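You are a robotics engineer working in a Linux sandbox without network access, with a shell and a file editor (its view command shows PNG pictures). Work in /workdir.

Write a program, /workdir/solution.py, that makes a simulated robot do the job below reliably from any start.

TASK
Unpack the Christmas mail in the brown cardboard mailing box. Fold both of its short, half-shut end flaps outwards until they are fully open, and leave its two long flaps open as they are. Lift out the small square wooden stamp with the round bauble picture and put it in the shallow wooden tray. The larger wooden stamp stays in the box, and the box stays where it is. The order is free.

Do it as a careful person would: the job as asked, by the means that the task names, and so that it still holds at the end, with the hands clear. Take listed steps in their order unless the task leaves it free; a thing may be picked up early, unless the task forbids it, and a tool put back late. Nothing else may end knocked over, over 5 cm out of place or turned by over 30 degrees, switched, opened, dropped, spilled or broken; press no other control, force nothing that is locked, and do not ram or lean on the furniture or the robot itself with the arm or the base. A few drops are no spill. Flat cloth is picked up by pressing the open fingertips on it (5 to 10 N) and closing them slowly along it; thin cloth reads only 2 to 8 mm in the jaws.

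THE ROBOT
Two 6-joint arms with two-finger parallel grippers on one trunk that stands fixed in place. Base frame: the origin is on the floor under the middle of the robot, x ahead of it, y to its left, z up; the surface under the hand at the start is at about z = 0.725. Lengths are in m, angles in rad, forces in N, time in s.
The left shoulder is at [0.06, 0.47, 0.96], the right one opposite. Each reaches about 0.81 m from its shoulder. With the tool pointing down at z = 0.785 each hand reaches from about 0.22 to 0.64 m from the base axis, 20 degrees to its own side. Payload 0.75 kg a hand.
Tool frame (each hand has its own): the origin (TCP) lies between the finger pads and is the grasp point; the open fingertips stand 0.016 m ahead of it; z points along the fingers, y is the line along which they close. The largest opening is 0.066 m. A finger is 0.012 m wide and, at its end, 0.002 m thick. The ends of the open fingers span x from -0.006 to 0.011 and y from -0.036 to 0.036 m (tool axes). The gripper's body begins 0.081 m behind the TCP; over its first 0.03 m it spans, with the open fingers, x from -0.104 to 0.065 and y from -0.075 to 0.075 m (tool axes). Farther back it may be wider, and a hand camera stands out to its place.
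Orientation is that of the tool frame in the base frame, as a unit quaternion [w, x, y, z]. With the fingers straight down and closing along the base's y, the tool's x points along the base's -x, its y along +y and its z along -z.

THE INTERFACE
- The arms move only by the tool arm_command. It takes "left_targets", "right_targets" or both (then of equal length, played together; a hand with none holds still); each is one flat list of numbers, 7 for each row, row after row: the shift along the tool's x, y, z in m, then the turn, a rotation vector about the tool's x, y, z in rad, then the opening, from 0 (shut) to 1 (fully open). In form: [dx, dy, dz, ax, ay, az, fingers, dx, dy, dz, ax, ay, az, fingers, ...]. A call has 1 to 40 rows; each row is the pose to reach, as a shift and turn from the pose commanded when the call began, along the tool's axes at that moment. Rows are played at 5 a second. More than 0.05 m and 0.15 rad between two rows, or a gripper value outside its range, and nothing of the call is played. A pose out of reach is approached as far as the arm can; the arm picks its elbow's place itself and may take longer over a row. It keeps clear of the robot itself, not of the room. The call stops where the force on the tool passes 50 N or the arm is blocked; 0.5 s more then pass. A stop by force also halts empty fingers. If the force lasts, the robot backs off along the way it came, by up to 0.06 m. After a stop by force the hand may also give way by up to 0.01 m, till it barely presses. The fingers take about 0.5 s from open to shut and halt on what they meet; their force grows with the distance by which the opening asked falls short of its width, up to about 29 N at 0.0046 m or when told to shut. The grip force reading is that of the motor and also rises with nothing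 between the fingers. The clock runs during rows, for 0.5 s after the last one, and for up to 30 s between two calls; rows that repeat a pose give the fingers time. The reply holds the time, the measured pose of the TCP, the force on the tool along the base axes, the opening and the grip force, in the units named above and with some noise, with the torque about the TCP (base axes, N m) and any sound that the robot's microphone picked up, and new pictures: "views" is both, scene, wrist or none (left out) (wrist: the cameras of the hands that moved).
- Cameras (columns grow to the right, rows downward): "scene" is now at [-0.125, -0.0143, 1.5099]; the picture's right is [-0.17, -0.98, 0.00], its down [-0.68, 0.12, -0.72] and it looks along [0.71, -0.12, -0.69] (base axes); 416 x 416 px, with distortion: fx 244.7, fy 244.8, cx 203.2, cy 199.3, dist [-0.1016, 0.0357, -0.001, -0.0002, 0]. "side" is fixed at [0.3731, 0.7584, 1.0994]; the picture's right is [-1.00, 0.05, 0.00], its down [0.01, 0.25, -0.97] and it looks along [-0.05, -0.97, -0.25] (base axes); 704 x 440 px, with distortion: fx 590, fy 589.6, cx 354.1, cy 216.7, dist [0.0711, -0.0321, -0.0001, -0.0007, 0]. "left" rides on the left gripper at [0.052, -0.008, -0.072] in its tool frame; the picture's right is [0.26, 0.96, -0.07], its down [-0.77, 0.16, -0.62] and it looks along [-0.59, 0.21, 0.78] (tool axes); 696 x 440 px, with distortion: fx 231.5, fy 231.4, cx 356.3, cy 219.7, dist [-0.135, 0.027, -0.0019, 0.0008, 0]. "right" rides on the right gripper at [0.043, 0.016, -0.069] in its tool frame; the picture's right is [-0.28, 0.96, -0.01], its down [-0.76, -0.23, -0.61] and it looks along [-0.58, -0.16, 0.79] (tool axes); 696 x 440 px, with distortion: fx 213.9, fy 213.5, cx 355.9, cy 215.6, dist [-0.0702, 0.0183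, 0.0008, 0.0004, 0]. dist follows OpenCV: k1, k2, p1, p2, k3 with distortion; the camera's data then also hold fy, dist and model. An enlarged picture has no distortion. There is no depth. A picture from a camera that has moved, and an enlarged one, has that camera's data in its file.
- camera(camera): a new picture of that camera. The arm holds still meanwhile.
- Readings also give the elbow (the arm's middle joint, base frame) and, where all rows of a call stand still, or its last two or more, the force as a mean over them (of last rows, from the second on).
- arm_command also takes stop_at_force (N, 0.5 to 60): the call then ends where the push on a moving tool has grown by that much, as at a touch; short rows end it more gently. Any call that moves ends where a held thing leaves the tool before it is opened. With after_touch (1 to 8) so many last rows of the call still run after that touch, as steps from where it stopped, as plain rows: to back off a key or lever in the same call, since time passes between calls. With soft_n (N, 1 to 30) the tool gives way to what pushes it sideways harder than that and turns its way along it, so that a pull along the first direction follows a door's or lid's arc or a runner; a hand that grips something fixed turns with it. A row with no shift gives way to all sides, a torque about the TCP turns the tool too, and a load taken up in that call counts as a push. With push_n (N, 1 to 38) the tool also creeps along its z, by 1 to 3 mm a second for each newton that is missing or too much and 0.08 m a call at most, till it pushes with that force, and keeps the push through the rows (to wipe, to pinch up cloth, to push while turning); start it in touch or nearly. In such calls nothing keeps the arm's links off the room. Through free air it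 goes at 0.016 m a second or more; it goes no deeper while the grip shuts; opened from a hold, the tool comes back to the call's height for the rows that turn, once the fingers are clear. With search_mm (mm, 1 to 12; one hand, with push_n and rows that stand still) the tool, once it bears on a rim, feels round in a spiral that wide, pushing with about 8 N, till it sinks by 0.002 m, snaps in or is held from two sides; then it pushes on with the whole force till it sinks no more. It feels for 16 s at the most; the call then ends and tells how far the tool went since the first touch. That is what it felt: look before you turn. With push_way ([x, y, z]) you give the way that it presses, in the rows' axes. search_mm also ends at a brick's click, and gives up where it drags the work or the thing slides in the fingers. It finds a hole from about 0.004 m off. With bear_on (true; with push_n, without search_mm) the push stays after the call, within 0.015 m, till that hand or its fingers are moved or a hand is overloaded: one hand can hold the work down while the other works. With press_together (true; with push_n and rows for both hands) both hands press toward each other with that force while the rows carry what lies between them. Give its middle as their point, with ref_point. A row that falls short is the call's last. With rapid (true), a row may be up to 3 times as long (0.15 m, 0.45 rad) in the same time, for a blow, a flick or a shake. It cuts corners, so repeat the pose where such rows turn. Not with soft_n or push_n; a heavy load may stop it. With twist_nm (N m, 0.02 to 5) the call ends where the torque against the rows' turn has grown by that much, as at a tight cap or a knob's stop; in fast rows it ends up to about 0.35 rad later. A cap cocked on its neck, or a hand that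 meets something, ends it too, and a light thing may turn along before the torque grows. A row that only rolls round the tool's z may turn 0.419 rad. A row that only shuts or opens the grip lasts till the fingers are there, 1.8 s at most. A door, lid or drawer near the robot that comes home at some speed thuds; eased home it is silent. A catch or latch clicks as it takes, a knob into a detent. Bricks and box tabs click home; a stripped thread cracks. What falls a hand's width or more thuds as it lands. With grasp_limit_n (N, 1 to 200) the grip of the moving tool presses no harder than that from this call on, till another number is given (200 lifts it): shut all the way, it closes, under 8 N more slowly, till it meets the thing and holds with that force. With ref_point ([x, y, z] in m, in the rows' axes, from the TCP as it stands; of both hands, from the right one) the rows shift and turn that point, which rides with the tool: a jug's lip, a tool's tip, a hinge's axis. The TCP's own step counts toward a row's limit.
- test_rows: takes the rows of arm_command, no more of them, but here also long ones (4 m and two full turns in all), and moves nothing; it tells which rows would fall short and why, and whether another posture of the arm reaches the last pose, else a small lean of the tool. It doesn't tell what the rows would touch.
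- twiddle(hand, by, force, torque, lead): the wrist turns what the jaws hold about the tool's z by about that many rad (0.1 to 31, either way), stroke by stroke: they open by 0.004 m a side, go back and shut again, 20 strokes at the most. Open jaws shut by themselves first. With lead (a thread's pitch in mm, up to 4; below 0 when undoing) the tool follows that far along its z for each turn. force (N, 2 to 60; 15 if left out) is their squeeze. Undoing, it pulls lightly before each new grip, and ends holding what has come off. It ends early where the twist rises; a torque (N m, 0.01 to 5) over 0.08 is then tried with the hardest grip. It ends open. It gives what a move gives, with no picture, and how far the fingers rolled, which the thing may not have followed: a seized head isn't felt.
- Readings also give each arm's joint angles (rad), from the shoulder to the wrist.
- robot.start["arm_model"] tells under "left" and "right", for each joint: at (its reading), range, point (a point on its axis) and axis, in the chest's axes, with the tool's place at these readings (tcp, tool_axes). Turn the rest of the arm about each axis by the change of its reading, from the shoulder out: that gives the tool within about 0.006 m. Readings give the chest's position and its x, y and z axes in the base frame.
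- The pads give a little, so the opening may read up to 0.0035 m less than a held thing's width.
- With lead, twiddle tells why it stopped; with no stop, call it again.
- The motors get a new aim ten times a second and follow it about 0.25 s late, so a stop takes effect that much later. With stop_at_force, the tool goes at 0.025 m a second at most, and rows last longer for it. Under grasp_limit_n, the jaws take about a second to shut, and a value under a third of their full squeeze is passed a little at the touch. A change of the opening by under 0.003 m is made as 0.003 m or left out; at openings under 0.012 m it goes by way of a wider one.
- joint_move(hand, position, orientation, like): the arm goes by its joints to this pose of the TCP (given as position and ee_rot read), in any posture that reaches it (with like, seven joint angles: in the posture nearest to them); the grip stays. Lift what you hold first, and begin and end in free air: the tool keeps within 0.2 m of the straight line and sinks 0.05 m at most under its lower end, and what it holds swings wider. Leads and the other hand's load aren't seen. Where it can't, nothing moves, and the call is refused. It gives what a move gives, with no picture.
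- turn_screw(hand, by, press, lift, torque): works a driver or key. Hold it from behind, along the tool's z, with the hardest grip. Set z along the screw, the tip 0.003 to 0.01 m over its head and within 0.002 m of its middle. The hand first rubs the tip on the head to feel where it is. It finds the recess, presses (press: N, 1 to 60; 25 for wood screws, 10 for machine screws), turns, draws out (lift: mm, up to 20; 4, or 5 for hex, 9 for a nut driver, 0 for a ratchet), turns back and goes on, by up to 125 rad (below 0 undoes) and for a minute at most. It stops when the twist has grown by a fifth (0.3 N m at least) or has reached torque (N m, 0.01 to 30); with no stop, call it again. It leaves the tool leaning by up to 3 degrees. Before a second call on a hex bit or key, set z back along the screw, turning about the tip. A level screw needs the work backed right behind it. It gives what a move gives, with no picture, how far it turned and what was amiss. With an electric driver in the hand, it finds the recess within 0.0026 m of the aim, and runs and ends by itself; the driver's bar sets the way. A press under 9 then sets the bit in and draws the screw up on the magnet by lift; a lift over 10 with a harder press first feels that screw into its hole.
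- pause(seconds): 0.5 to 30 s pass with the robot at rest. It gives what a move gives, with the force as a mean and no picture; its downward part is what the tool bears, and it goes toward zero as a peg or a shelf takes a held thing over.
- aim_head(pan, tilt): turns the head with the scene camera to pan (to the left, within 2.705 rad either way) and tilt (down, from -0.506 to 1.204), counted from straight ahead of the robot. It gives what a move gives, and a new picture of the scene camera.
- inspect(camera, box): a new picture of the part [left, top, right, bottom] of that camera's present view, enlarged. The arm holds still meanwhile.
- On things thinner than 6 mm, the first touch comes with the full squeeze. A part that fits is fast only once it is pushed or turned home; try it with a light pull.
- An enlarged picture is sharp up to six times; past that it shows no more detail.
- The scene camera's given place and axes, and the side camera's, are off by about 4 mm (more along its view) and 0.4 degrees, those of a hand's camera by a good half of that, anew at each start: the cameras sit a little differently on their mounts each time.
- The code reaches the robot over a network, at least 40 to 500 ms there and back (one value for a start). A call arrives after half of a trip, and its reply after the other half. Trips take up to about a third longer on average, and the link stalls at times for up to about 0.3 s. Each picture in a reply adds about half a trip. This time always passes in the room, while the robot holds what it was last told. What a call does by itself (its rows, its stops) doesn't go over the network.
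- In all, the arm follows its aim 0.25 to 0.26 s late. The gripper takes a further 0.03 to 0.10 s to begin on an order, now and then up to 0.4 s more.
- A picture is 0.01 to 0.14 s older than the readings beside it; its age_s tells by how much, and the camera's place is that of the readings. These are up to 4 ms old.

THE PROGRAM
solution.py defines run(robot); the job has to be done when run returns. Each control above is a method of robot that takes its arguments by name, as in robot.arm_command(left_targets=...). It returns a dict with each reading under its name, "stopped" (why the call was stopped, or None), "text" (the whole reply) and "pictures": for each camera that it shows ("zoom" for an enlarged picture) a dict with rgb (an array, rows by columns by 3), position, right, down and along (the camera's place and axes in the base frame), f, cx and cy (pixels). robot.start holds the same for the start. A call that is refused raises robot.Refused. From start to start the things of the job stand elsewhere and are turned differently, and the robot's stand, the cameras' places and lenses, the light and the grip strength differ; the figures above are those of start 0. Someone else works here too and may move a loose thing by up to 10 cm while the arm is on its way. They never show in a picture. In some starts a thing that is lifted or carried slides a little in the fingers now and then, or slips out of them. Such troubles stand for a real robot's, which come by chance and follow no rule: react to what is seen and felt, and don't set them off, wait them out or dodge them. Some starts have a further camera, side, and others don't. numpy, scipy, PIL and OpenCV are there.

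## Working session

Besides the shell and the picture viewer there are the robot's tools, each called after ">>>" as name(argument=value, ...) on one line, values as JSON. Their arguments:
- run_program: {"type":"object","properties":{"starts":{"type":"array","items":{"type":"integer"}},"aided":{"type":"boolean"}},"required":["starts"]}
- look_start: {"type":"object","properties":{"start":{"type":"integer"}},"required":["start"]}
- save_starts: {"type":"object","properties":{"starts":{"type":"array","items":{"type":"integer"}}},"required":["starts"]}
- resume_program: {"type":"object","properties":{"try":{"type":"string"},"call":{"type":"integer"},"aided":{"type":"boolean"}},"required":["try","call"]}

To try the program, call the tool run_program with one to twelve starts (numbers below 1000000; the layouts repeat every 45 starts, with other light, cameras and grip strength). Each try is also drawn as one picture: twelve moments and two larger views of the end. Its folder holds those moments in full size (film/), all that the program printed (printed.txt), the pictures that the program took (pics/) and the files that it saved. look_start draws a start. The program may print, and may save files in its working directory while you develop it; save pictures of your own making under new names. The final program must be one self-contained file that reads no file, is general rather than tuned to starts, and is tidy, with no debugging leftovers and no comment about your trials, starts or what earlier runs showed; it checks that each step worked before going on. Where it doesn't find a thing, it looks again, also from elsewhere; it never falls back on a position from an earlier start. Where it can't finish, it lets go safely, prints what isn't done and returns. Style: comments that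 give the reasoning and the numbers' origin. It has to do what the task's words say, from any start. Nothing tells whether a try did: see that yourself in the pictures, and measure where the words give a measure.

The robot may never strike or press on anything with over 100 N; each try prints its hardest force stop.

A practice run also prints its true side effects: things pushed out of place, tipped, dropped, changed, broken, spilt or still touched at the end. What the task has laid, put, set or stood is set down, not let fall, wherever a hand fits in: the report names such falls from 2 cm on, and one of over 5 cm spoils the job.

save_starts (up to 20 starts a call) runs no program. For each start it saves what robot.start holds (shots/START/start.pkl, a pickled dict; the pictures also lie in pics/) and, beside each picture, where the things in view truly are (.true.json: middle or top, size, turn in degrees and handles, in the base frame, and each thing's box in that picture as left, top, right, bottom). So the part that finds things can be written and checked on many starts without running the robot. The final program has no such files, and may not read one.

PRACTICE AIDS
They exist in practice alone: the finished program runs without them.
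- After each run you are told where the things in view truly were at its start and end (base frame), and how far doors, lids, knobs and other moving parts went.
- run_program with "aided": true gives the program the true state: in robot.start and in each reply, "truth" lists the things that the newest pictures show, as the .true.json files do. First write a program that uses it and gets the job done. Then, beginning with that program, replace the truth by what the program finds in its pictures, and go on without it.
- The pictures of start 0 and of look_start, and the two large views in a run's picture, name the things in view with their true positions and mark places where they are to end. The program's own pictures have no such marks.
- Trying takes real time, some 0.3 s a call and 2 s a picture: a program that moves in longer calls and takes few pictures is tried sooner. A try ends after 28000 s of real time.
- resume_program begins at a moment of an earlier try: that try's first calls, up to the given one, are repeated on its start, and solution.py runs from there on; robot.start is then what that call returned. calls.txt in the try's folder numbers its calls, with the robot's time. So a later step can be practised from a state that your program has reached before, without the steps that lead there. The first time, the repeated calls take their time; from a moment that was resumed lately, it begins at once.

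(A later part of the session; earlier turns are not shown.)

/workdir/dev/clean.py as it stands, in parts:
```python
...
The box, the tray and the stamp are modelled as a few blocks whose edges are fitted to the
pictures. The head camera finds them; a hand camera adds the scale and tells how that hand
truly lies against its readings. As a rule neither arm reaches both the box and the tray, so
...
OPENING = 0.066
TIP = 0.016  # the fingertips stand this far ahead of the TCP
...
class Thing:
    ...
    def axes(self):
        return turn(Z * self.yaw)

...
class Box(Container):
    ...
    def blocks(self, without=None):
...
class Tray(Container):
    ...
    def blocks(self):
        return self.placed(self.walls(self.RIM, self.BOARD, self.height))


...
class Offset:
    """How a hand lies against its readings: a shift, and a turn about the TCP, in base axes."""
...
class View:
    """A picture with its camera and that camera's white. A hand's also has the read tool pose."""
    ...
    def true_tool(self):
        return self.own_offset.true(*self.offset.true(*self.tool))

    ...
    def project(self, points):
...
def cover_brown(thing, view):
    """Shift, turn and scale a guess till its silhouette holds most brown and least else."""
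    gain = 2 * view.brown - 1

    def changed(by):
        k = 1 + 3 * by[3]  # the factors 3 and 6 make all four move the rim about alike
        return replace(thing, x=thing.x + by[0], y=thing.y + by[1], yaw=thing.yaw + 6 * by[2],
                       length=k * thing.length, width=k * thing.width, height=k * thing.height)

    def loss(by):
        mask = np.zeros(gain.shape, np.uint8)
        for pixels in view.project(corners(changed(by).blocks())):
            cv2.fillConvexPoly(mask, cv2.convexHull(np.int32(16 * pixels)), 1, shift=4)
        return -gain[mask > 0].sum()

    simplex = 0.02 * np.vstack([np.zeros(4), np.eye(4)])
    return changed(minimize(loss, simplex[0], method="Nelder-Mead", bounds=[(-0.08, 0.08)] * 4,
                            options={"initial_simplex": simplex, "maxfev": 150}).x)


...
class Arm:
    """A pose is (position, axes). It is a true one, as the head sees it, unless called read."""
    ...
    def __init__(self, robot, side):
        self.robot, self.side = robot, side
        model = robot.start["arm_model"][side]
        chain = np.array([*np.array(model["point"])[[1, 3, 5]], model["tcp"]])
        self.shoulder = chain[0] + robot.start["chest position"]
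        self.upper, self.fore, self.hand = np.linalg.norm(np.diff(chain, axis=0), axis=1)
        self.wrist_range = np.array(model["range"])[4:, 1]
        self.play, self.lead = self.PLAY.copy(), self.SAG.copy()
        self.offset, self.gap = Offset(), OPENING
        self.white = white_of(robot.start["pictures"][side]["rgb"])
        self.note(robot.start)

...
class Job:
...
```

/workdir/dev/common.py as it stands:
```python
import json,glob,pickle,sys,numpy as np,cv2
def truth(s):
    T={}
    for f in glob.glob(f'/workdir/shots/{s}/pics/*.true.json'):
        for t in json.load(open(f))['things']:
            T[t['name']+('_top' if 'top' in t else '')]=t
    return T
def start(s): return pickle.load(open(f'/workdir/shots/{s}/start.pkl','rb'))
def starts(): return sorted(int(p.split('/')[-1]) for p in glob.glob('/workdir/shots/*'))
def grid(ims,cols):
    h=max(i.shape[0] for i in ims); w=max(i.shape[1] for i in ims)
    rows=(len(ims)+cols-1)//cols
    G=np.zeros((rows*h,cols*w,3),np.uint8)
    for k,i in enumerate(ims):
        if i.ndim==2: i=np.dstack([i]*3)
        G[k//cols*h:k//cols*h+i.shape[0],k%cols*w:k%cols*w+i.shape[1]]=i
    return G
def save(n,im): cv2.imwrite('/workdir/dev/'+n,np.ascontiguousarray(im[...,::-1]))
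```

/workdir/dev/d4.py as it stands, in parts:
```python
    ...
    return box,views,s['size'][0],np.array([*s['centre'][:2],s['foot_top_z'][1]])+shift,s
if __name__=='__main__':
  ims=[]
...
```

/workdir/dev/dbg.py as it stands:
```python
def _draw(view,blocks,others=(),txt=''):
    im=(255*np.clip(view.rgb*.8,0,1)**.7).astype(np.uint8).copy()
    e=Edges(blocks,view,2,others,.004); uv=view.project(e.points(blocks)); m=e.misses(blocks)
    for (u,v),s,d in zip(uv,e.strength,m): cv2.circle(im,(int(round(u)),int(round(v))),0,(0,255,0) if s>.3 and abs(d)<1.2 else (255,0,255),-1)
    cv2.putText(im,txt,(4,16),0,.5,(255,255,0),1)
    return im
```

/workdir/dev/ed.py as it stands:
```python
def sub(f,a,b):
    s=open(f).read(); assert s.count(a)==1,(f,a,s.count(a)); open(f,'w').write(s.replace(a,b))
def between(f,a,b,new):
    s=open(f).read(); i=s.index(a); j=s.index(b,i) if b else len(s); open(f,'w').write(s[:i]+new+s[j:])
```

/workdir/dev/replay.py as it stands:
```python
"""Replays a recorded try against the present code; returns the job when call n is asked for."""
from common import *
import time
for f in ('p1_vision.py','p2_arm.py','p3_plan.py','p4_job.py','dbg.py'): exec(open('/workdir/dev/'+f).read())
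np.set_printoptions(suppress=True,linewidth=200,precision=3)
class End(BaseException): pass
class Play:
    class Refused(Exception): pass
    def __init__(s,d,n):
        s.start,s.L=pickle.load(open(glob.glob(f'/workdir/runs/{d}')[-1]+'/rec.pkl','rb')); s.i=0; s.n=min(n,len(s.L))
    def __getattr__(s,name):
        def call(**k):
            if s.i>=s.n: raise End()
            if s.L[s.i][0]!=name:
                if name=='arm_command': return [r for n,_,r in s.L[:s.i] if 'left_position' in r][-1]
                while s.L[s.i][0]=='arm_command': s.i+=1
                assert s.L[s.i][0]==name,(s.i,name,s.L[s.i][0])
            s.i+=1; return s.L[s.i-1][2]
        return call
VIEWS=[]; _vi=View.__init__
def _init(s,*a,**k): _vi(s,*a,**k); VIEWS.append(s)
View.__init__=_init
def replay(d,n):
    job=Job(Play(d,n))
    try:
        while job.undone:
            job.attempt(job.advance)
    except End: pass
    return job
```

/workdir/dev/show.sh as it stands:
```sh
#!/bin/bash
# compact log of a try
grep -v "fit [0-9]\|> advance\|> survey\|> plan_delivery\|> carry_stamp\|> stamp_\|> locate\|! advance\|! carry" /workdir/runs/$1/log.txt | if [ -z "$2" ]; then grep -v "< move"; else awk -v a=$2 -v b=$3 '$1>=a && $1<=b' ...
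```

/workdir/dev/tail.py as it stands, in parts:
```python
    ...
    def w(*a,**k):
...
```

```bash
cd /workdir/dev && ./show.sh 021_start231 14 19 | grep -v move; ./show.sh 021_start231 42 63 | cut -c1-170; cat > e6.py <<'E'
from replay import *
from replay import _draw
ims=[]
_l=Job.look
def l(s,arm):
    _l(s,arm); v=VIEWS[-1]; v.offset=arm.offset; print(arm.offset,s.box)
    im=_draw(v,s.box.blocks())
    for sd in (-1,1):
        p,R=v.true_tool(); u=v.project(p+R@[0.002,sd*0.033,TIP]); cv2.circle(im,tuple(np.int32(np.round(u))),2,(255,255,0),-1)
    ims.append(cv2.resize(im[:330],None,fx=1.7,fy=1.7))
Job.look=l
Play_get=Play.__getattr__
_i=Play.__init__
def init(s,d,n):
    _i(s,d,n); s.L=[c for c in s.L[:n] if not (c[0]=='camera' and c[1]['camera']=='scene')]; s.n=len(s.L)
Play.__init__=init
j=replay(sys.argv[1],int(sys.argv[2]))
save('v.png',grid(ims,1))
E
python3 e6.py 021_start231 54
```

```text
 15 < measure_height box(0.477 0.098 0.704 y-7.4 0.294 0.112 0.065 L30 R31 F116 B98)off(2 17 1|0.6 4.0 -0.8) TRUE [0.48, 0.098, 0.733] [0.701, 0.766] [0.297, 0.113, 0.065] [-97.0, 0] 30s
 15 > open_flap . left
 15 < flap plan(left 0.0153 [0.492 0.198 0.805] z[ 0.083 0.637 -0.766] ) 0s
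 17 UNMOVED Box 0.90 306
 19 < look off(1 15 3|0.2 3.6 1.2) 2s
 42 < move left [0.501 0.263 0.8 ] err [5. 5. 3.] [105.1, 29.8] [[0.485, 0.092, 0.733], -99.0, 0] 7s
 43 < grip left width 0.0659 at [0.497 0.261 0.783] 2s
 45 < move left [0.502 0.272 0.812] err [-0. -1. 2.] [105.6, 29.8] [[0.486, 0.092, 0.733], -99.0, 0] 3s
 46 < move left [0.502 0.272 0.881] err [-2. 0. -1.] [105.6, 29.8] [[0.486, 0.092, 0.733], -99.0, 0] 2s
 47 < move left [0.32 0.517 1.1 ] err [-1. 0. 4.] [105.6, 29.8] [[0.486, 0.092, 0.733], -99.0, 0] 3s
 49 < confirm True 0.93 0.88 box(0.482 0.091 0.704 y-9.0 0.294 0.112 0.065 L107 R30 F116 B98)tray(0.377 -0.281 y-14.4 0.284 0.179 0.016) TRUE [105.6, 29.8] [0.486, 0.092,
 49 > open_flap . left
 49 < flap plan(left 0.0183 [0.512 0.267 0.792] z[-0.072 -0.455 -0.888] ) 0s
 50 < move left [0.512 0.267 0.881] err [ -2. 1. -11.] [105.6, 29.8] [[0.486, 0.092, 0.733], -99.0, 0] 3s
 50 > check_unmoved . box(0.482 0.091 0.704 y-9.0 0.294 0.112 0.065 L107 R30 F116 B98)
 51 UNMOVED Box 0.92 311
 53 < look off(2 25 8|-2.5 2.3 -0.5) 2s
 54 < move left [0.512 0.267 0.827] err [1. 0. 1.] [105.6, 29.8] [[0.486, 0.092, 0.733], -99.0, 0] 1s
 55 < move left [0.512 0.267 0.827] err [ 1. -0. 0.] [105.6, 29.8] [[0.486, 0.092, 0.733], -99.0, 0] 1s
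 57 < move left [0.512 0.267 0.792] err [0. 0. 0.] [105.6, 29.8] [[0.486, 0.092, 0.733], -99.0, 0] 2s
 58 < move left [0.509 0.249 0.803] err [0. 1. 2.] [105.6, 29.8] [[0.486, 0.092, 0.733], -99.0, 0] 1s
 59 ! grip Slip('the left arm stopped in row 6 (left hand): the held thing left the tool; the commanded pose is now the measured one')
 60 < move left [0.509 0.249 0.803] err [3. 1. 6.] [105.4, 29.8] [[0.485, 0.071, 0.733], -99.0, 0] 6s
 61 < move left [0.509 0.249 0.803] err [3. 2. 5.] [106.1, 29.8] [[0.485, 0.07, 0.733], -99.0, 0] 2s
 62 < move left [0.509 0.249 0.803] err [1. 1. 0.] [107.1, 29.8] [[0.485, 0.07, 0.733], -99.0, 0] 1s
 62 ! grip IndexError('index -1 is out of bounds for axis 0 with size 0')
 63 < grip left width 0.0660 at [0.506 0.245 0.799] 1s
 63 ! open_flap IndexError('index -1 is out of bounds for axis 0 with size 0')
Offset(x=0.0014903474244924674, y=0.014854468122975532, z=0.002786741339926654, ax=0.0037733097073207053, ay=0.06356029461080384, az=0.020113447680750494) Box(x=0.4770117744533662, y=0.09792658671044728, z=0.7043390485126266, yaw=-0.12975162737377194, length=0.2943754417349241, width=0.11216054792950653, height=0.06458854259024813, left=0.518221090782035, right=0.5423234624455006, front=2.0299437432969505, back=1.7089973760753747, end_flap=0.42294890709543925, long_flap=0.46675383526361197)
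Offset(x=0.0019293142322588397, y=0.025055121683177174, z=0.00825357828887504, ax=-0.04290203872312734, ay=0.03981722048685828, az=-0.009390175103756615) Box(x=0.4823834213998986, y=0.09126322428815946, z=0.7043390485126266, yaw=-0.15707967492630193, length=0.2943754417349241, width=0.11216054792950653, height=0.06458854259024813, left=1.874581069718734, right=0.526441579372712, front=2.0299437432969505, back=1.7089973760753747, end_flap=0.42294890709543925, long_flap=0.46675383526361197)
```

View /workdir/dev/v.png

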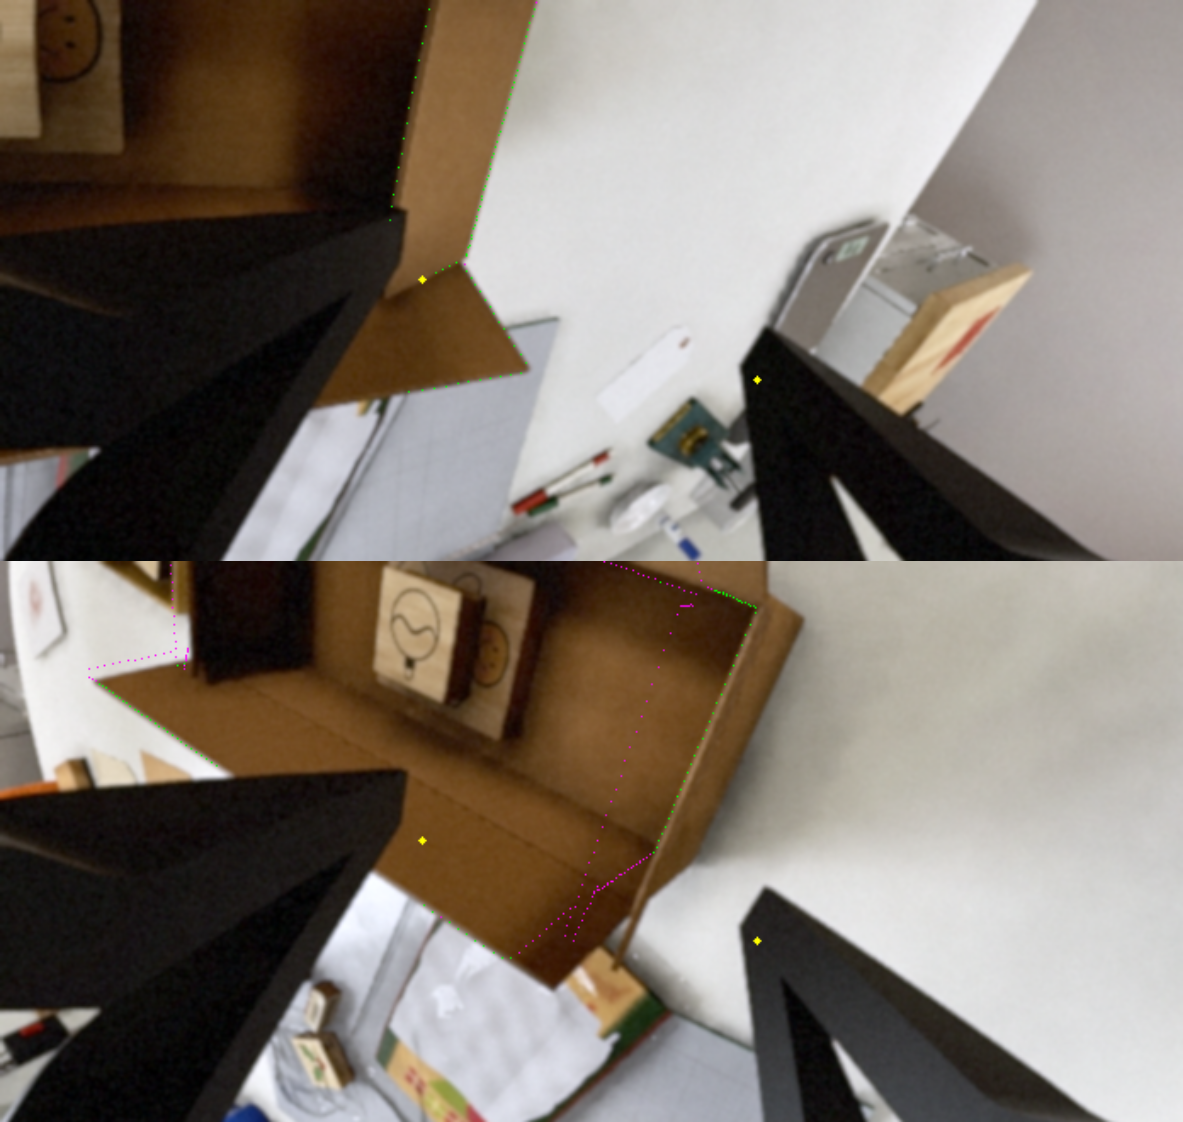

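```bash
cd /workdir/dev && cat > e7.py <<'E'
from replay import *
ims=[]
S=[('0',start(0))]+[(d[-3:],pickle.load(open(d+'/rec.pkl','rb'))[0]) for d in sorted(glob.glob('/workdir/runs/020*'))[:1]+[f'/workdir/runs/{x}' for x in ('020_start240','020_start236','019_start228','018_start223','018_start213','019_start229')]]
for n,st in S:
    class Rb: start=st
    for side in ('left','right'):
        a=Arm(Rb,side); v=View(st['pictures'][side],a.white,a.read,Offset()); p,R=a.read
        im=cv2.resize((255*np.clip(v.rgb*.8,0,1)**.5).astype(np.uint8),None,fx=1.5,fy=1.5)
        for sd in (-1,1):
            for x in (-0.006,0.006):
                u=v.project(p+R@[x,sd*0.033,TIP]); cv2.circle(im,tuple(np.int32(np.round((u+.5)*1.5))),2,(255,255,0),-1)
        im=im[130:400,290:750].copy(); cv2.putText(im,n+side,(4,16),0,.5,(255,0,0),1); ims.append(im)
        print(n,side,(v.eye-p)@R,v.axes[:,2]@R, np.array(st['arm_model'][side]['tcp']))
save('v.png',grid(ims,4))
E
python3 e7.py
```

```text
0 left [ 0.052 -0.008 -0.071] [-0.592  0.212  0.778] [0.325 0.141 0.08 ]
0 right [ 0.044  0.016 -0.069] [-0.586 -0.163  0.794] [ 0.322 -0.148  0.044]
231 left [ 0.052 -0.017 -0.068] [-0.577  0.172  0.798] [0.372 0.191 0.057]
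231 right [ 0.052  0.011 -0.07 ] [-0.563 -0.094  0.821] [ 0.342 -0.088 -0.044]
240 left [ 0.049 -0.018 -0.072] [-0.606  0.097  0.789] [0.379 0.295 0.078]
240 right [ 0.052  0.008 -0.074] [-0.597 -0.159  0.787] [ 0.352 -0.038  0.045]
236 left [ 0.05  -0.019 -0.072] [-0.567  0.221  0.793] [ 0.426  0.369 -0.019]
236 right [ 0.054  0.009 -0.074] [-0.52  -0.1    0.848] [ 0.354 -0.01   0.027]
228 left [ 0.052 -0.015 -0.068] [-0.597  0.221  0.771] [0.29  0.204 0.176]
228 right [ 0.049  0.017 -0.069] [-0.585 -0.161  0.795] [ 0.353 -0.023  0.067]
223 left [ 0.052 -0.02  -0.071] [-0.513  0.145  0.846] [0.383 0.296 0.006]
223 right [ 0.052  0.018 -0.071] [-0.618 -0.12   0.777] [ 0.288 -0.029  0.033]
213 left [ 0.054 -0.018 -0.073] [-0.528  0.134  0.838] [0.381 0.32  0.056]
213 right [ 0.048  0.007 -0.069] [-0.533 -0.087  0.842] [ 0.349 -0.057  0.04 ]
229 left [ 0.053 -0.02  -0.07 ] [-0.541  0.147  0.828] [0.289 0.754 0.093]
229 right [ 0.053  0.009 -0.071] [-0.529 -0.098  0.843] [ 0.339 -0.103  0.08 ]
```

View /workdir/dev/v.png

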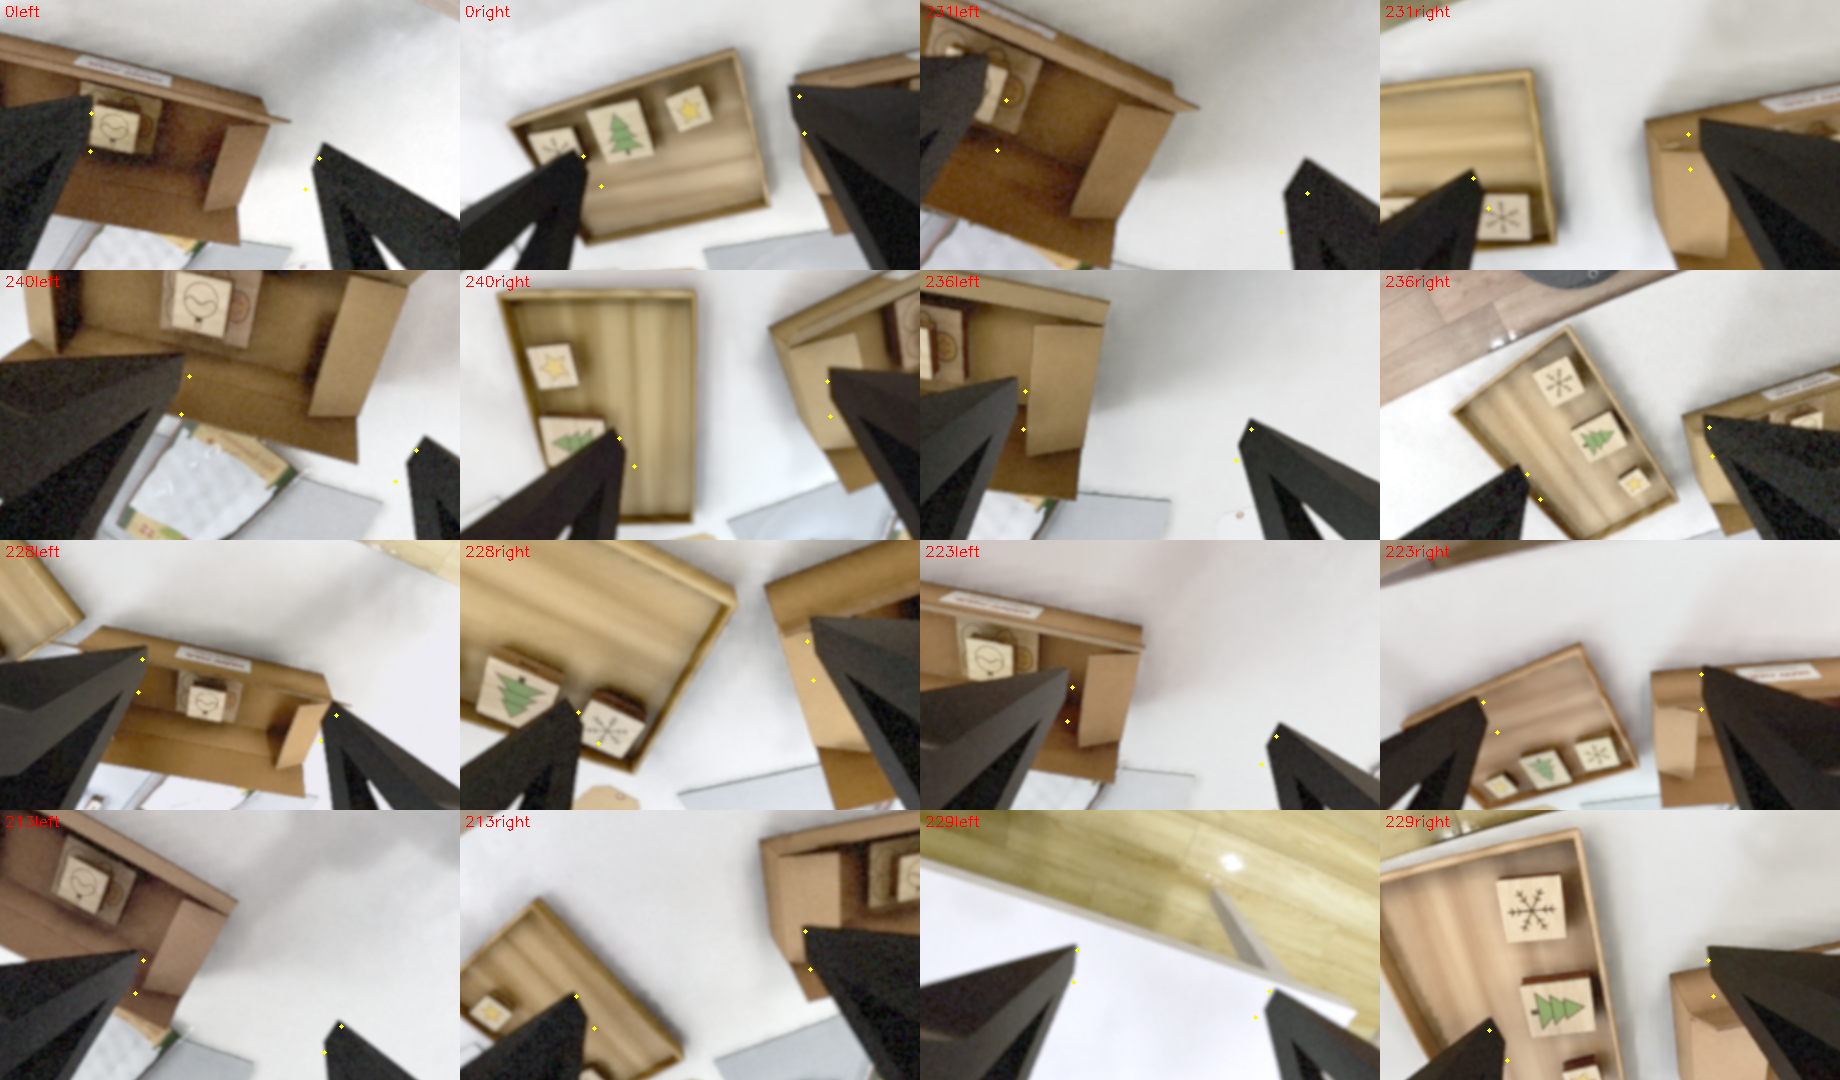

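```bash
cd /workdir/dev && cat > e8.py <<'E'
from replay import *
from scipy.optimize import least_squares
D=[]
for d in sorted(glob.glob('/workdir/runs/01[5-9]*')+glob.glob('/workdir/runs/020*')):
    if d.endswith(('017_start212','018_start215')): continue
    st,L=pickle.load(open(d+'/rec.pkl','rb'))
    class Rb: start=st
    for side in ('left','right'):
        a=Arm(Rb,side); v=View(st['pictures'][side],a.white,a.read,Offset())
        vs=[v]+[View(r['pictures'][side],a.white) for n,k,r in L if n=='camera' and k['camera']==side][:3]
        ims=[(np.float16(w.rgb[60:330,160:540,1]),np.float16(w.warmth[60:330,160:540])) for w in vs]
        for k in ('rgb','tone','warmth','brown','red','bare','clear'): delattr(v,k)
        D.append((d[-3:]+side,vars(v),ims))
for x in D: x[1]['offset']=x[1]['own_offset']=None
pickle.dump(D,open('/tmp/fing.pkl','wb')); print(len(D))
E
python3 e8.py; cat > e9.py <<'E'
from replay import *
D=pickle.load(open('/tmp/fing.pkl','rb')); O=np.array([160,60])
def mk(d):
    v=View.__new__(View); v.__dict__.update(d); v.offset=Offset(); v.own_offset=Offset(); return v
def wedge(s):
    x0,x1,t,a,b,c=s
    return np.array([[x,OPENING/2+y,TIP-k] for k in (0,.02,0.04) for x in (x0-a*k,x1+b*k) for y in (0,t+c*k)])
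def sil(v,W,shift,shape):
    p,R=v.tool; m=np.zeros(shape,np.uint8)
    for px in v.project(p+(np.array([W,W*[1,-1,1]])-shift)@R.T): cv2.fillConvexPoly(m,cv2.convexHull(np.int32(16*(px-O))),1,shift=4)
    return m
def gain_of(v,ims):
    dark=np.all([(g<0.3)&(w<0.1) for g,w in ims],0); p,R=v.tool; win=np.zeros(dark.shape,np.uint8)
    for sd in (-1,1): cv2.circle(win,tuple(np.int32(v.project(p+R@[0.002,sd*.033,TIP])-O)),55,1,-1)
    return (2.0*dark-1)*win
def shift_of(v,g,W,x0=np.zeros(3),step=0.004):
    sim=x0+step*np.vstack([np.zeros(3),np.eye(3)])
    r=minimize(lambda x:-g[sil(v,W,x,g.shape)>0].sum(),sim[0],method='Nelder-Mead',options={'initial_simplex':sim,'maxfev':150}); return r.x,-r.fun/(g>0).sum()
if __name__=='__main__':
    V=[mk(d) for _,d,_ in D]; G=[gain_of(v,x[2]) for v,x in zip(V,D)]
    s=np.array([-0.001,0.011,0.002,0.35,0.35,0.43]); S=np.zeros((len(V),3))
    for it in range(5):
        res=[shift_of(v,g,wedge(s),x) for v,g,x in zip(V,G,S)]; S=np.array([r[0] for r in res])
        print(s*[1e3,1e3,1e3,1,1,1],S.mean(0)*1e3,S.std(0)*1e3,np.mean([r[1] for r in res]),np.min([r[1] for r in res]),flush=True)
        sim=s+np.vstack([np.zeros(6),np.diag([.001,.001,.001,.05,.05,.05])])
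        s=minimize(lambda s:-sum(g[sil(v,wedge(s),x,g.shape)>0].sum() for v,g,x in zip(V,G,S)),s,method='Nelder-Mead',options={'initial_simplex':sim,'maxfev':300}).x
    ims=[]
    for (n,_,I),v,g,x in list(zip(D,V,G,S))[-20:]:
        im=np.dstack([np.uint8(127-127*g)]*3); m=sil(v,wedge(s),x,g.shape); im[(m-cv2.erode(m,None))>0]=(255,0,0); cv2.putText(im,n+str(np.round(x*1e3)),(4,16),0,.5,(255,255,0),1); ims.append(im[:220])
    save('v.png',grid(ims,4))
E
python3 e9.py
```

```text
bash:  8642 Killed                     python3 e8.py
Traceback (most recent call last):
  File "/workdir/dev/e9.py", line 2, in <module>
    D=pickle.load(open('/tmp/fing.pkl','rb')); O=np.array([160,60])
                  ~~~~^^^^^^^^^^^^^^^^^^^^^^
FileNotFoundError: [Errno 2] No such file or directory: '/tmp/fing.pkl'
```

View /workdir/dev/v.png

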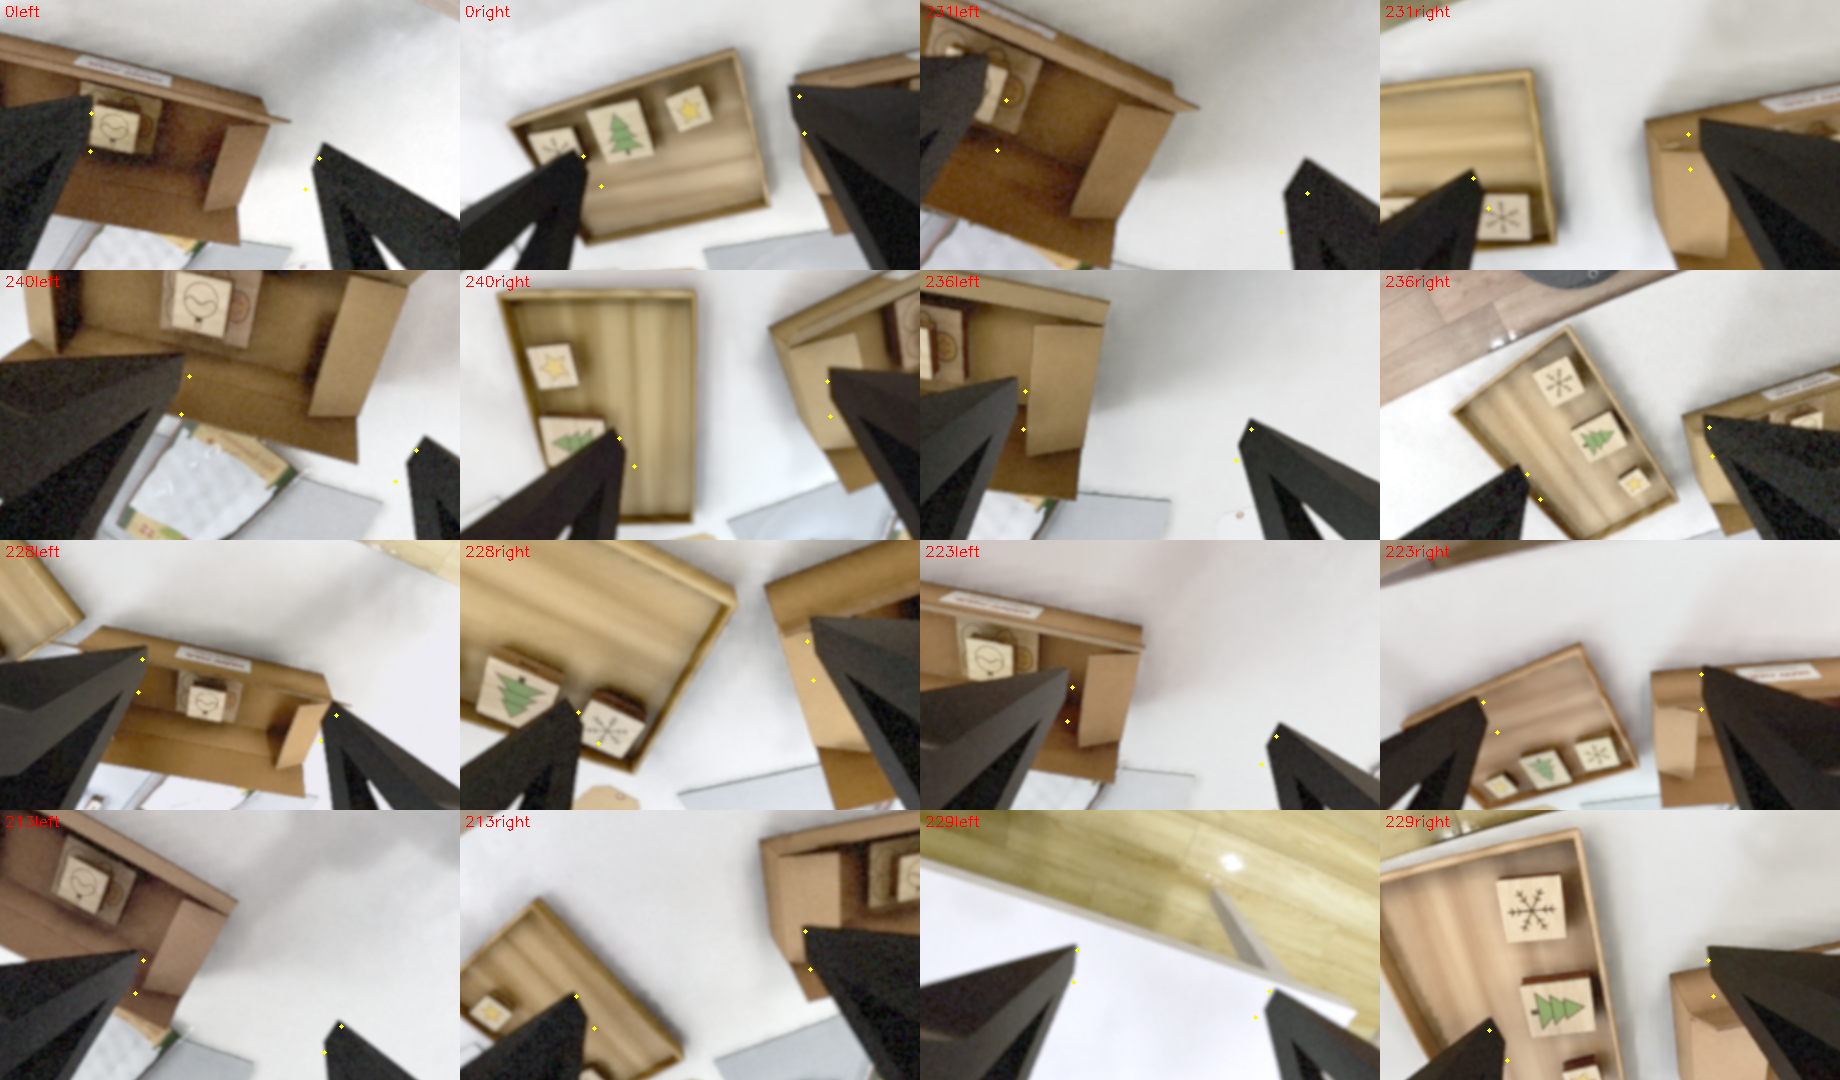

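```bash
cd /workdir/dev && sed -i 's/^    class Rb: start=st/    VIEWS.clear()\n    class Rb: start=st/' e8.py && python3 e8.py && python3 e9.py
```

```text
108
[-1.   11.    2.    0.35  0.35  0.43] [ 14.522 -12.188  19.232] [13.722 14.749 12.435] 0.20327039582642392 0.0
[ 2.228 12.661 -0.426  0.384  0.177  0.293] [ 15.304 -13.572  14.768] [15.29  16.259 21.124] 0.26637483165113773 0.0
[ 3.229 12.661 -0.426  0.383  0.177  0.293] [ 14.823 -13.303  14.424] [14.086 15.624 20.078] 0.2870003785489733 0.0
[ 3.839 12.659 -0.437  0.376  0.174  0.289] [ 14.975 -13.486  13.655] [14.045 15.691 20.844] 0.29748998646911057 0.0
[ 3.839 12.659 -0.437  0.376  0.174  0.289] [ 14.987 -13.501  13.603] [14.026 15.654 20.789] 0.2980742654913976 0.0
```

View /workdir/dev/v.png

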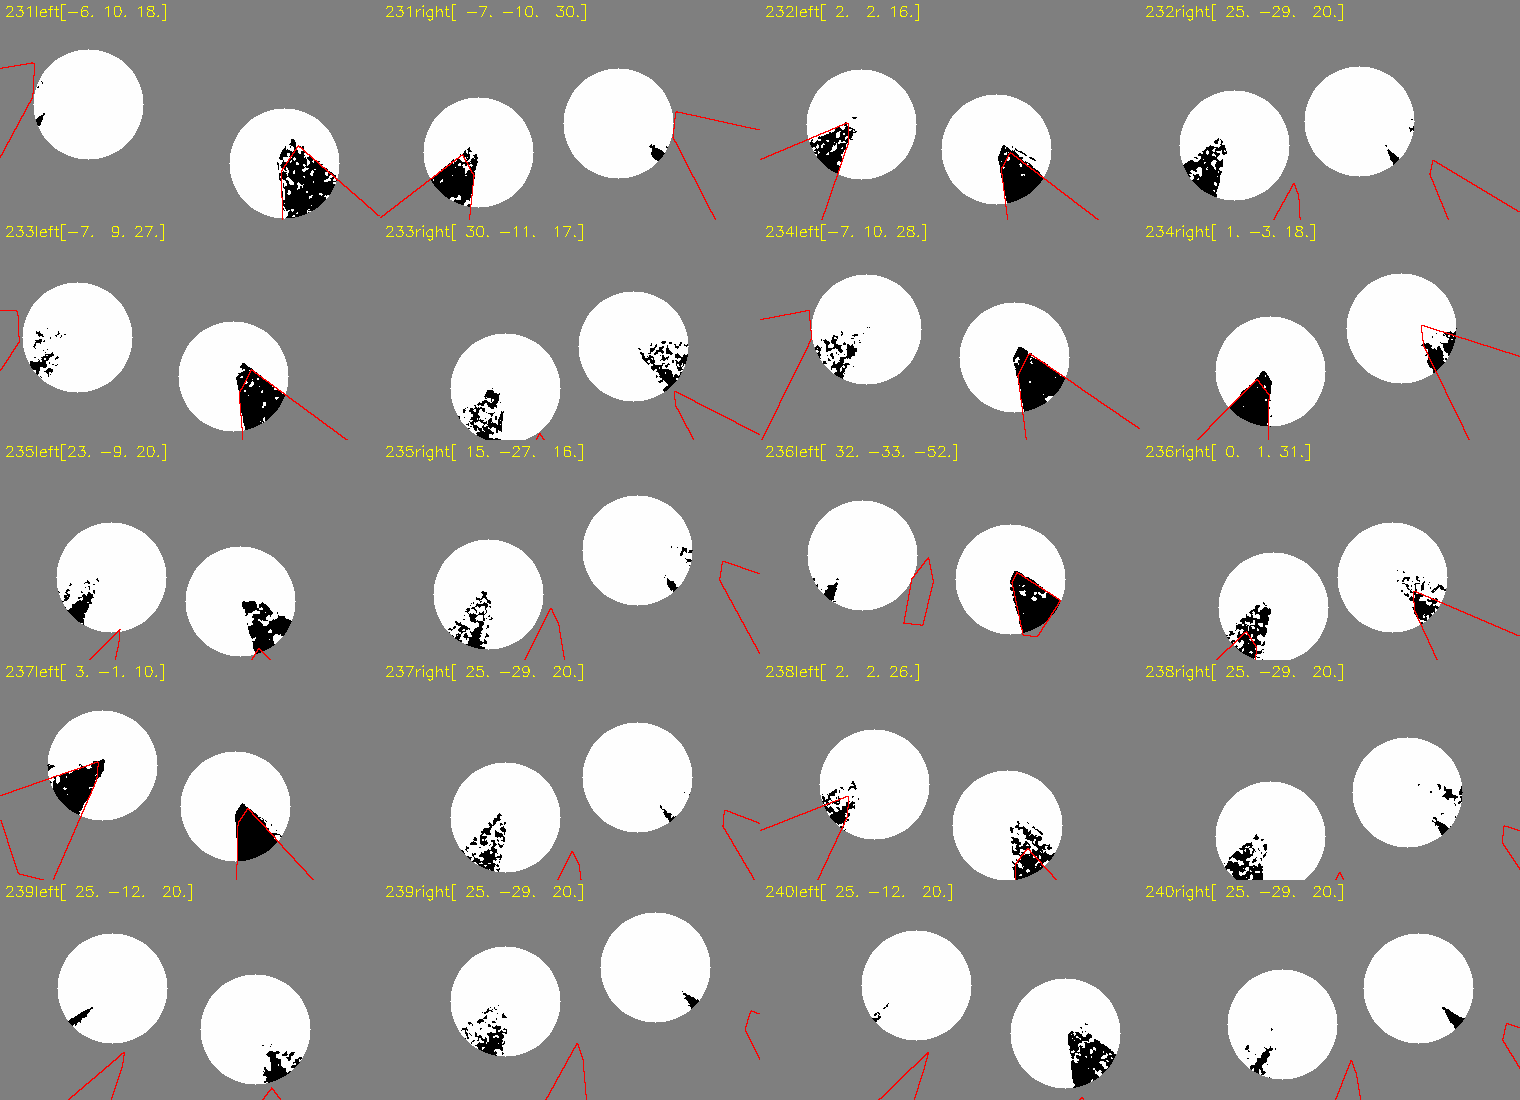

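```bash
cd /workdir/dev && sed -i 's/160:540,1\]/160:540,0]/' e8.py && python3 e8.py && cat > f1.py <<'E'
from e9 import *
ims=[]
for n,d,I in D[-12:]:
    m=np.max([np.float32(g) for g,w in I[:3]],0); im=np.dstack([np.uint8(255*np.clip(m,0,1))]*3); im[np.abs(m-.35)<.02]=(255,0,0); ims.append(im[30:220,30:350])
save('v.png',grid(ims,4))
W=wedge([-0.001,0.011,0.002,0.35,0.35,0.43]); A=[]
for n,d,I in D:
    v=mk(d); g=gain_of(v,I); s=sil(v,W,np.zeros(3),g.shape); k=np.ones((25,25),np.uint8); m=np.max([np.float32(g) for g,w in I[:3]],0)
    A.append([np.percentile(m[(cv2.erode(s,k)>0)&(g!=0)],80),np.percentile(m[(cv2.dilate(s,k)==0)&(g!=0)],10)])
print(np.percentile(A,[0,5,25,50,75,95,100],axis=0).T)
E
python3 f1.py
```

```text
108
[[0.04  0.046 0.057 0.071 0.093 0.143 0.556]
 [0.217 0.315 0.533 0.608 0.678 0.799 0.999]]
```

View /workdir/dev/v.png

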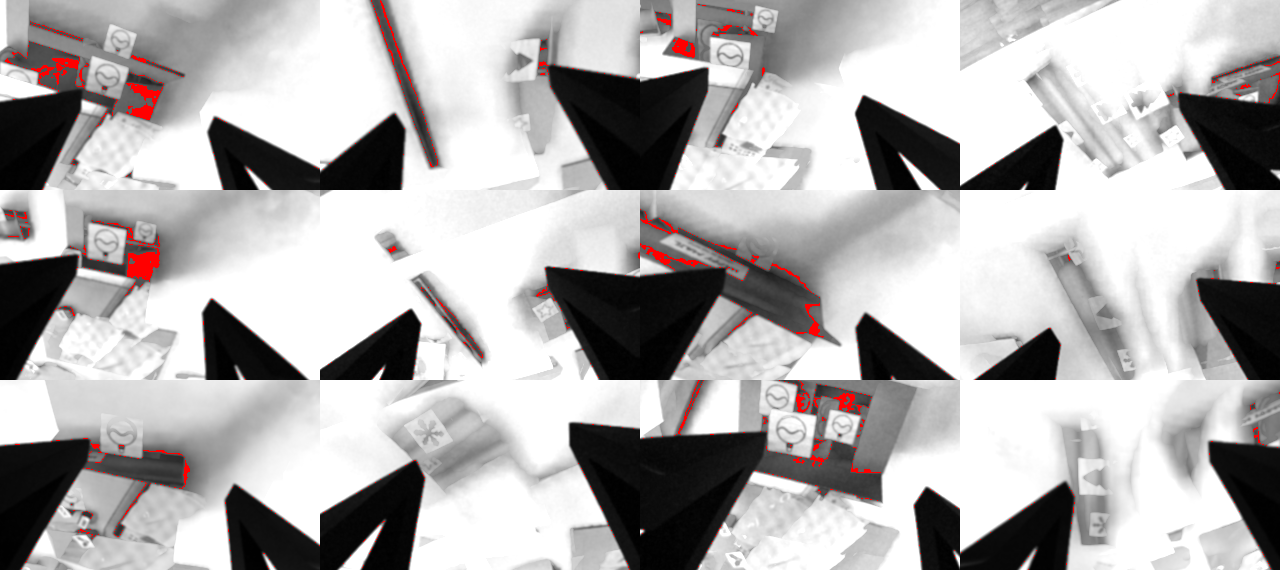

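```bash
cd /workdir/dev && python3 - <<'E'
from ed import *
sub('e9.py',"dark=np.all([(g<0.3)&(w<0.1) for g,w in ims],0)","dark=np.clip((0.35-np.max([np.float32(g) for g,w in ims],0))/0.2,0,1)")
sub('e9.py',"    ims=[]\n","""    for k in (1,2,3):
        E=np.array([shift_of(v,gain_of(v,x[2][:k]),wedge(s))[0] for v,x in zip(V,D)])-S; print(k,np.sort(np.linalg.norm(E,axis=1))[[54,-5,-4,-3,-2,-1]]*1e3)
    print('left',S[::2].mean(0)*1e3,'right',S[1::2].mean(0)*1e3); print(np.sort(np.linalg.norm(S,axis=1))[[54,-5,-4,-3,-2,-1]]*1e3)
    ims=[]\n""")
sub('e9.py',"[-20:]","[-20:-8]")
E
python3 e9.py
```

```text
[-1.   11.    2.    0.35  0.35  0.43] [0.908 0.254 7.62 ] [2.116 1.626 2.702] 0.8264229406242277 0.6296968660706891
[ 0.837 11.408  3.611  0.287  0.19   0.452] [1.693 0.31  5.187] [1.991 1.613 2.518] 0.8947283069041875 0.6814208701289962
[ 1.667 11.408  3.433  0.251  0.185  0.462] [2.113 0.296 3.87 ] [1.934 1.621 2.482] 0.9155684192851419 0.6977615899867484
[ 1.682 11.503  2.766  0.2    0.156  0.56 ] [2.357 0.314 2.992] [1.936 1.628 2.505] 0.9286149225280417 0.7082639640187594
[ 2.012 11.501  2.761  0.196  0.142  0.585] [2.53  0.304 2.366] [1.939 1.626 2.503] 0.9341977695864817 0.7133435610609574
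1 [ 2.006 31.592 32.285 34.704 34.925 39.501]
2 [0.695 1.733 1.784 1.811 2.04  2.844]
3 [0.672 1.784 1.811 1.919 2.117 2.844]
left [2.713 1.163 1.854] right [ 2.346 -0.555  2.877]
[ 4.629  8.053  8.08   8.136  9.021 10.449]
```

View /workdir/dev/v.png

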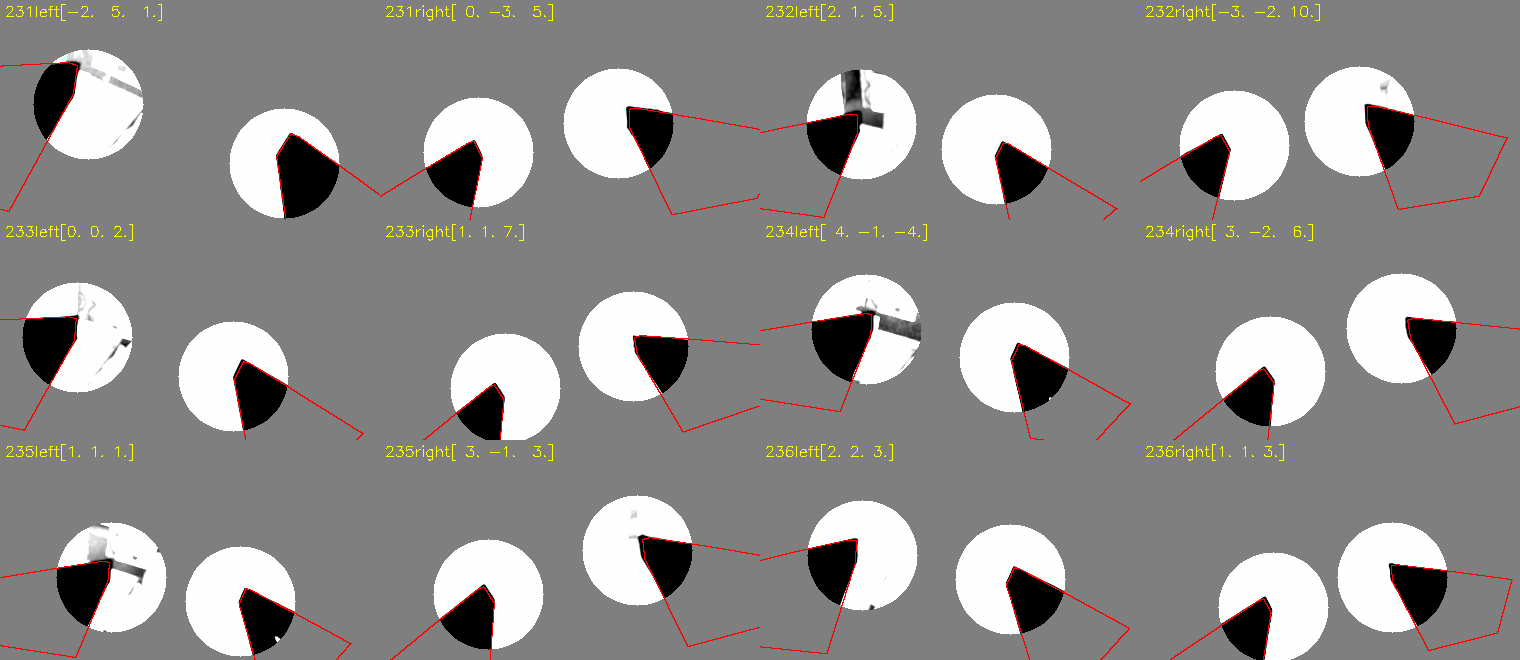

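```bash
cd /workdir/dev && cat > f2.py <<'E'
from e9 import *
def wedge(s):
    x0,x1,t,a,b,c,dy,dz=s
    return np.array([[x,OPENING/2+y+dy,TIP+dz-k] for k in (0,0.03) for x in (x0-a*k,x1+b*k) for y in (0,t+c*k)])
V=[mk(d) for _,d,_ in D]; G=[gain_of(v,x[2]) for v,x in zip(V,D)]
s=np.array([-0.0005,0.0095,0.0027,0.15,0.13,0.58,0,0]); S=np.zeros((len(V),3)); n=int(sys.argv[1])
for it in range(6):
    res=[shift_of(v,g,wedge(s),x,0.002) for v,g,x in zip(V,G,S)]; S=np.array([r[0] for r in res])
    print(s*[1e3,1e3,1e3,1,1,1,1e3,1e3],S[::2].mean(0)*1e3,S[1::2].mean(0)*1e3,S.std(0)*1e3,'%.4f'%np.mean([r[1] for r in res]),flush=True)
    S[::2]-=S[::2].mean(0); S[1::2]-=S[1::2].mean(0)
    sim=(s+np.vstack([np.zeros(8),np.diag([.001,.001,.001,.05,.05,.05,.001,.001])*(-1)**it]))[:n+1,:n]
    s[:n]=minimize(lambda u:-sum(g[sil(v,wedge([*u,*s[n:]]),x,g.shape)>0].sum() for v,g,x in zip(V,G,S)),s[:n],method='Nelder-Mead',options={'initial_simplex':sim,'maxfev':500}).x
E
export OMP_NUM_THREADS=1 OPENBLAS_NUM_THREADS=1; python3 f2.py 6 > o1.txt & python3 f2.py 8 > o2.txt; wait; cat o1.txt o2.txt
```

```text
[-0.5   9.5   2.7   0.15  0.13  0.58  0.    0.  ] [0.744 1.236 1.29 ] [ 0.365 -0.641  2.364] [1.936 1.659 2.368] 0.9358
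[-0.458  8.112  2.988  0.199  0.127  0.631  0.     0.   ] [-0.131  1.139  0.589] [-0.536 -0.551  1.709] [1.96  1.611 2.46 ] 0.9415
[-0.467  8.107  2.893  0.198  0.127  0.637  0.     0.   ] [-0.161  1.17   0.598] [-0.528 -0.543  1.633] [1.957 1.617 2.483] 0.9416
[-0.438  8.081  2.904  0.2    0.126  0.638  0.     0.   ] [-0.177  1.151  0.54 ] [-0.539 -0.537  1.586] [1.962 1.611 2.462] 0.9419
[-0.433  8.077  2.842  0.201  0.128  0.648  0.     0.   ] [-0.177  1.161  0.575] [-0.539 -0.548  1.637] [1.959 1.62  2.47 ] 0.9419
[-0.42   8.073  2.86   0.201  0.127  0.649  0.     0.   ] [-0.162  1.167  0.561] [-0.542 -0.542  1.651] [1.958 1.618 2.468] 0.9419
[-0.5   9.5   2.7   0.15  0.13  0.58  0.    0.  ] [0.744 1.236 1.29 ] [ 0.365 -0.641  2.364] [1.936 1.659 2.368] 0.9358
[-2.235  6.081  1.661  0.24   0.208  0.43   2.094  4.599] [ 0.258  0.477 -0.501] [-0.103  0.152  0.463] [2.001 1.418 2.537] 0.9447
[-2.512  5.948  1.719  0.213  0.199  0.46   2.061  4.735] [ 0.246  0.5   -0.573] [-0.107  0.134  0.368] [2.016 1.438 2.521] 0.9458
[-2.576  5.881  1.772  0.207  0.196  0.465  2.117  4.857] [ 0.292  0.48  -0.7  ] [-0.061  0.133  0.223] [2.017 1.436 2.53 ] 0.9454
[-3.199  5.849  1.487  0.197  0.201  0.449  2.289  5.054] [ 0.207  0.417 -0.492] [-0.129  0.202  0.367] [2.023 1.425 2.536] 0.9464
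[-3.192  5.831  1.533  0.194  0.2    0.449  2.298  5.089] [ 0.242  0.411 -0.601] [-0.119  0.199  0.327] [2.018 1.425 2.507] 0.9463
```

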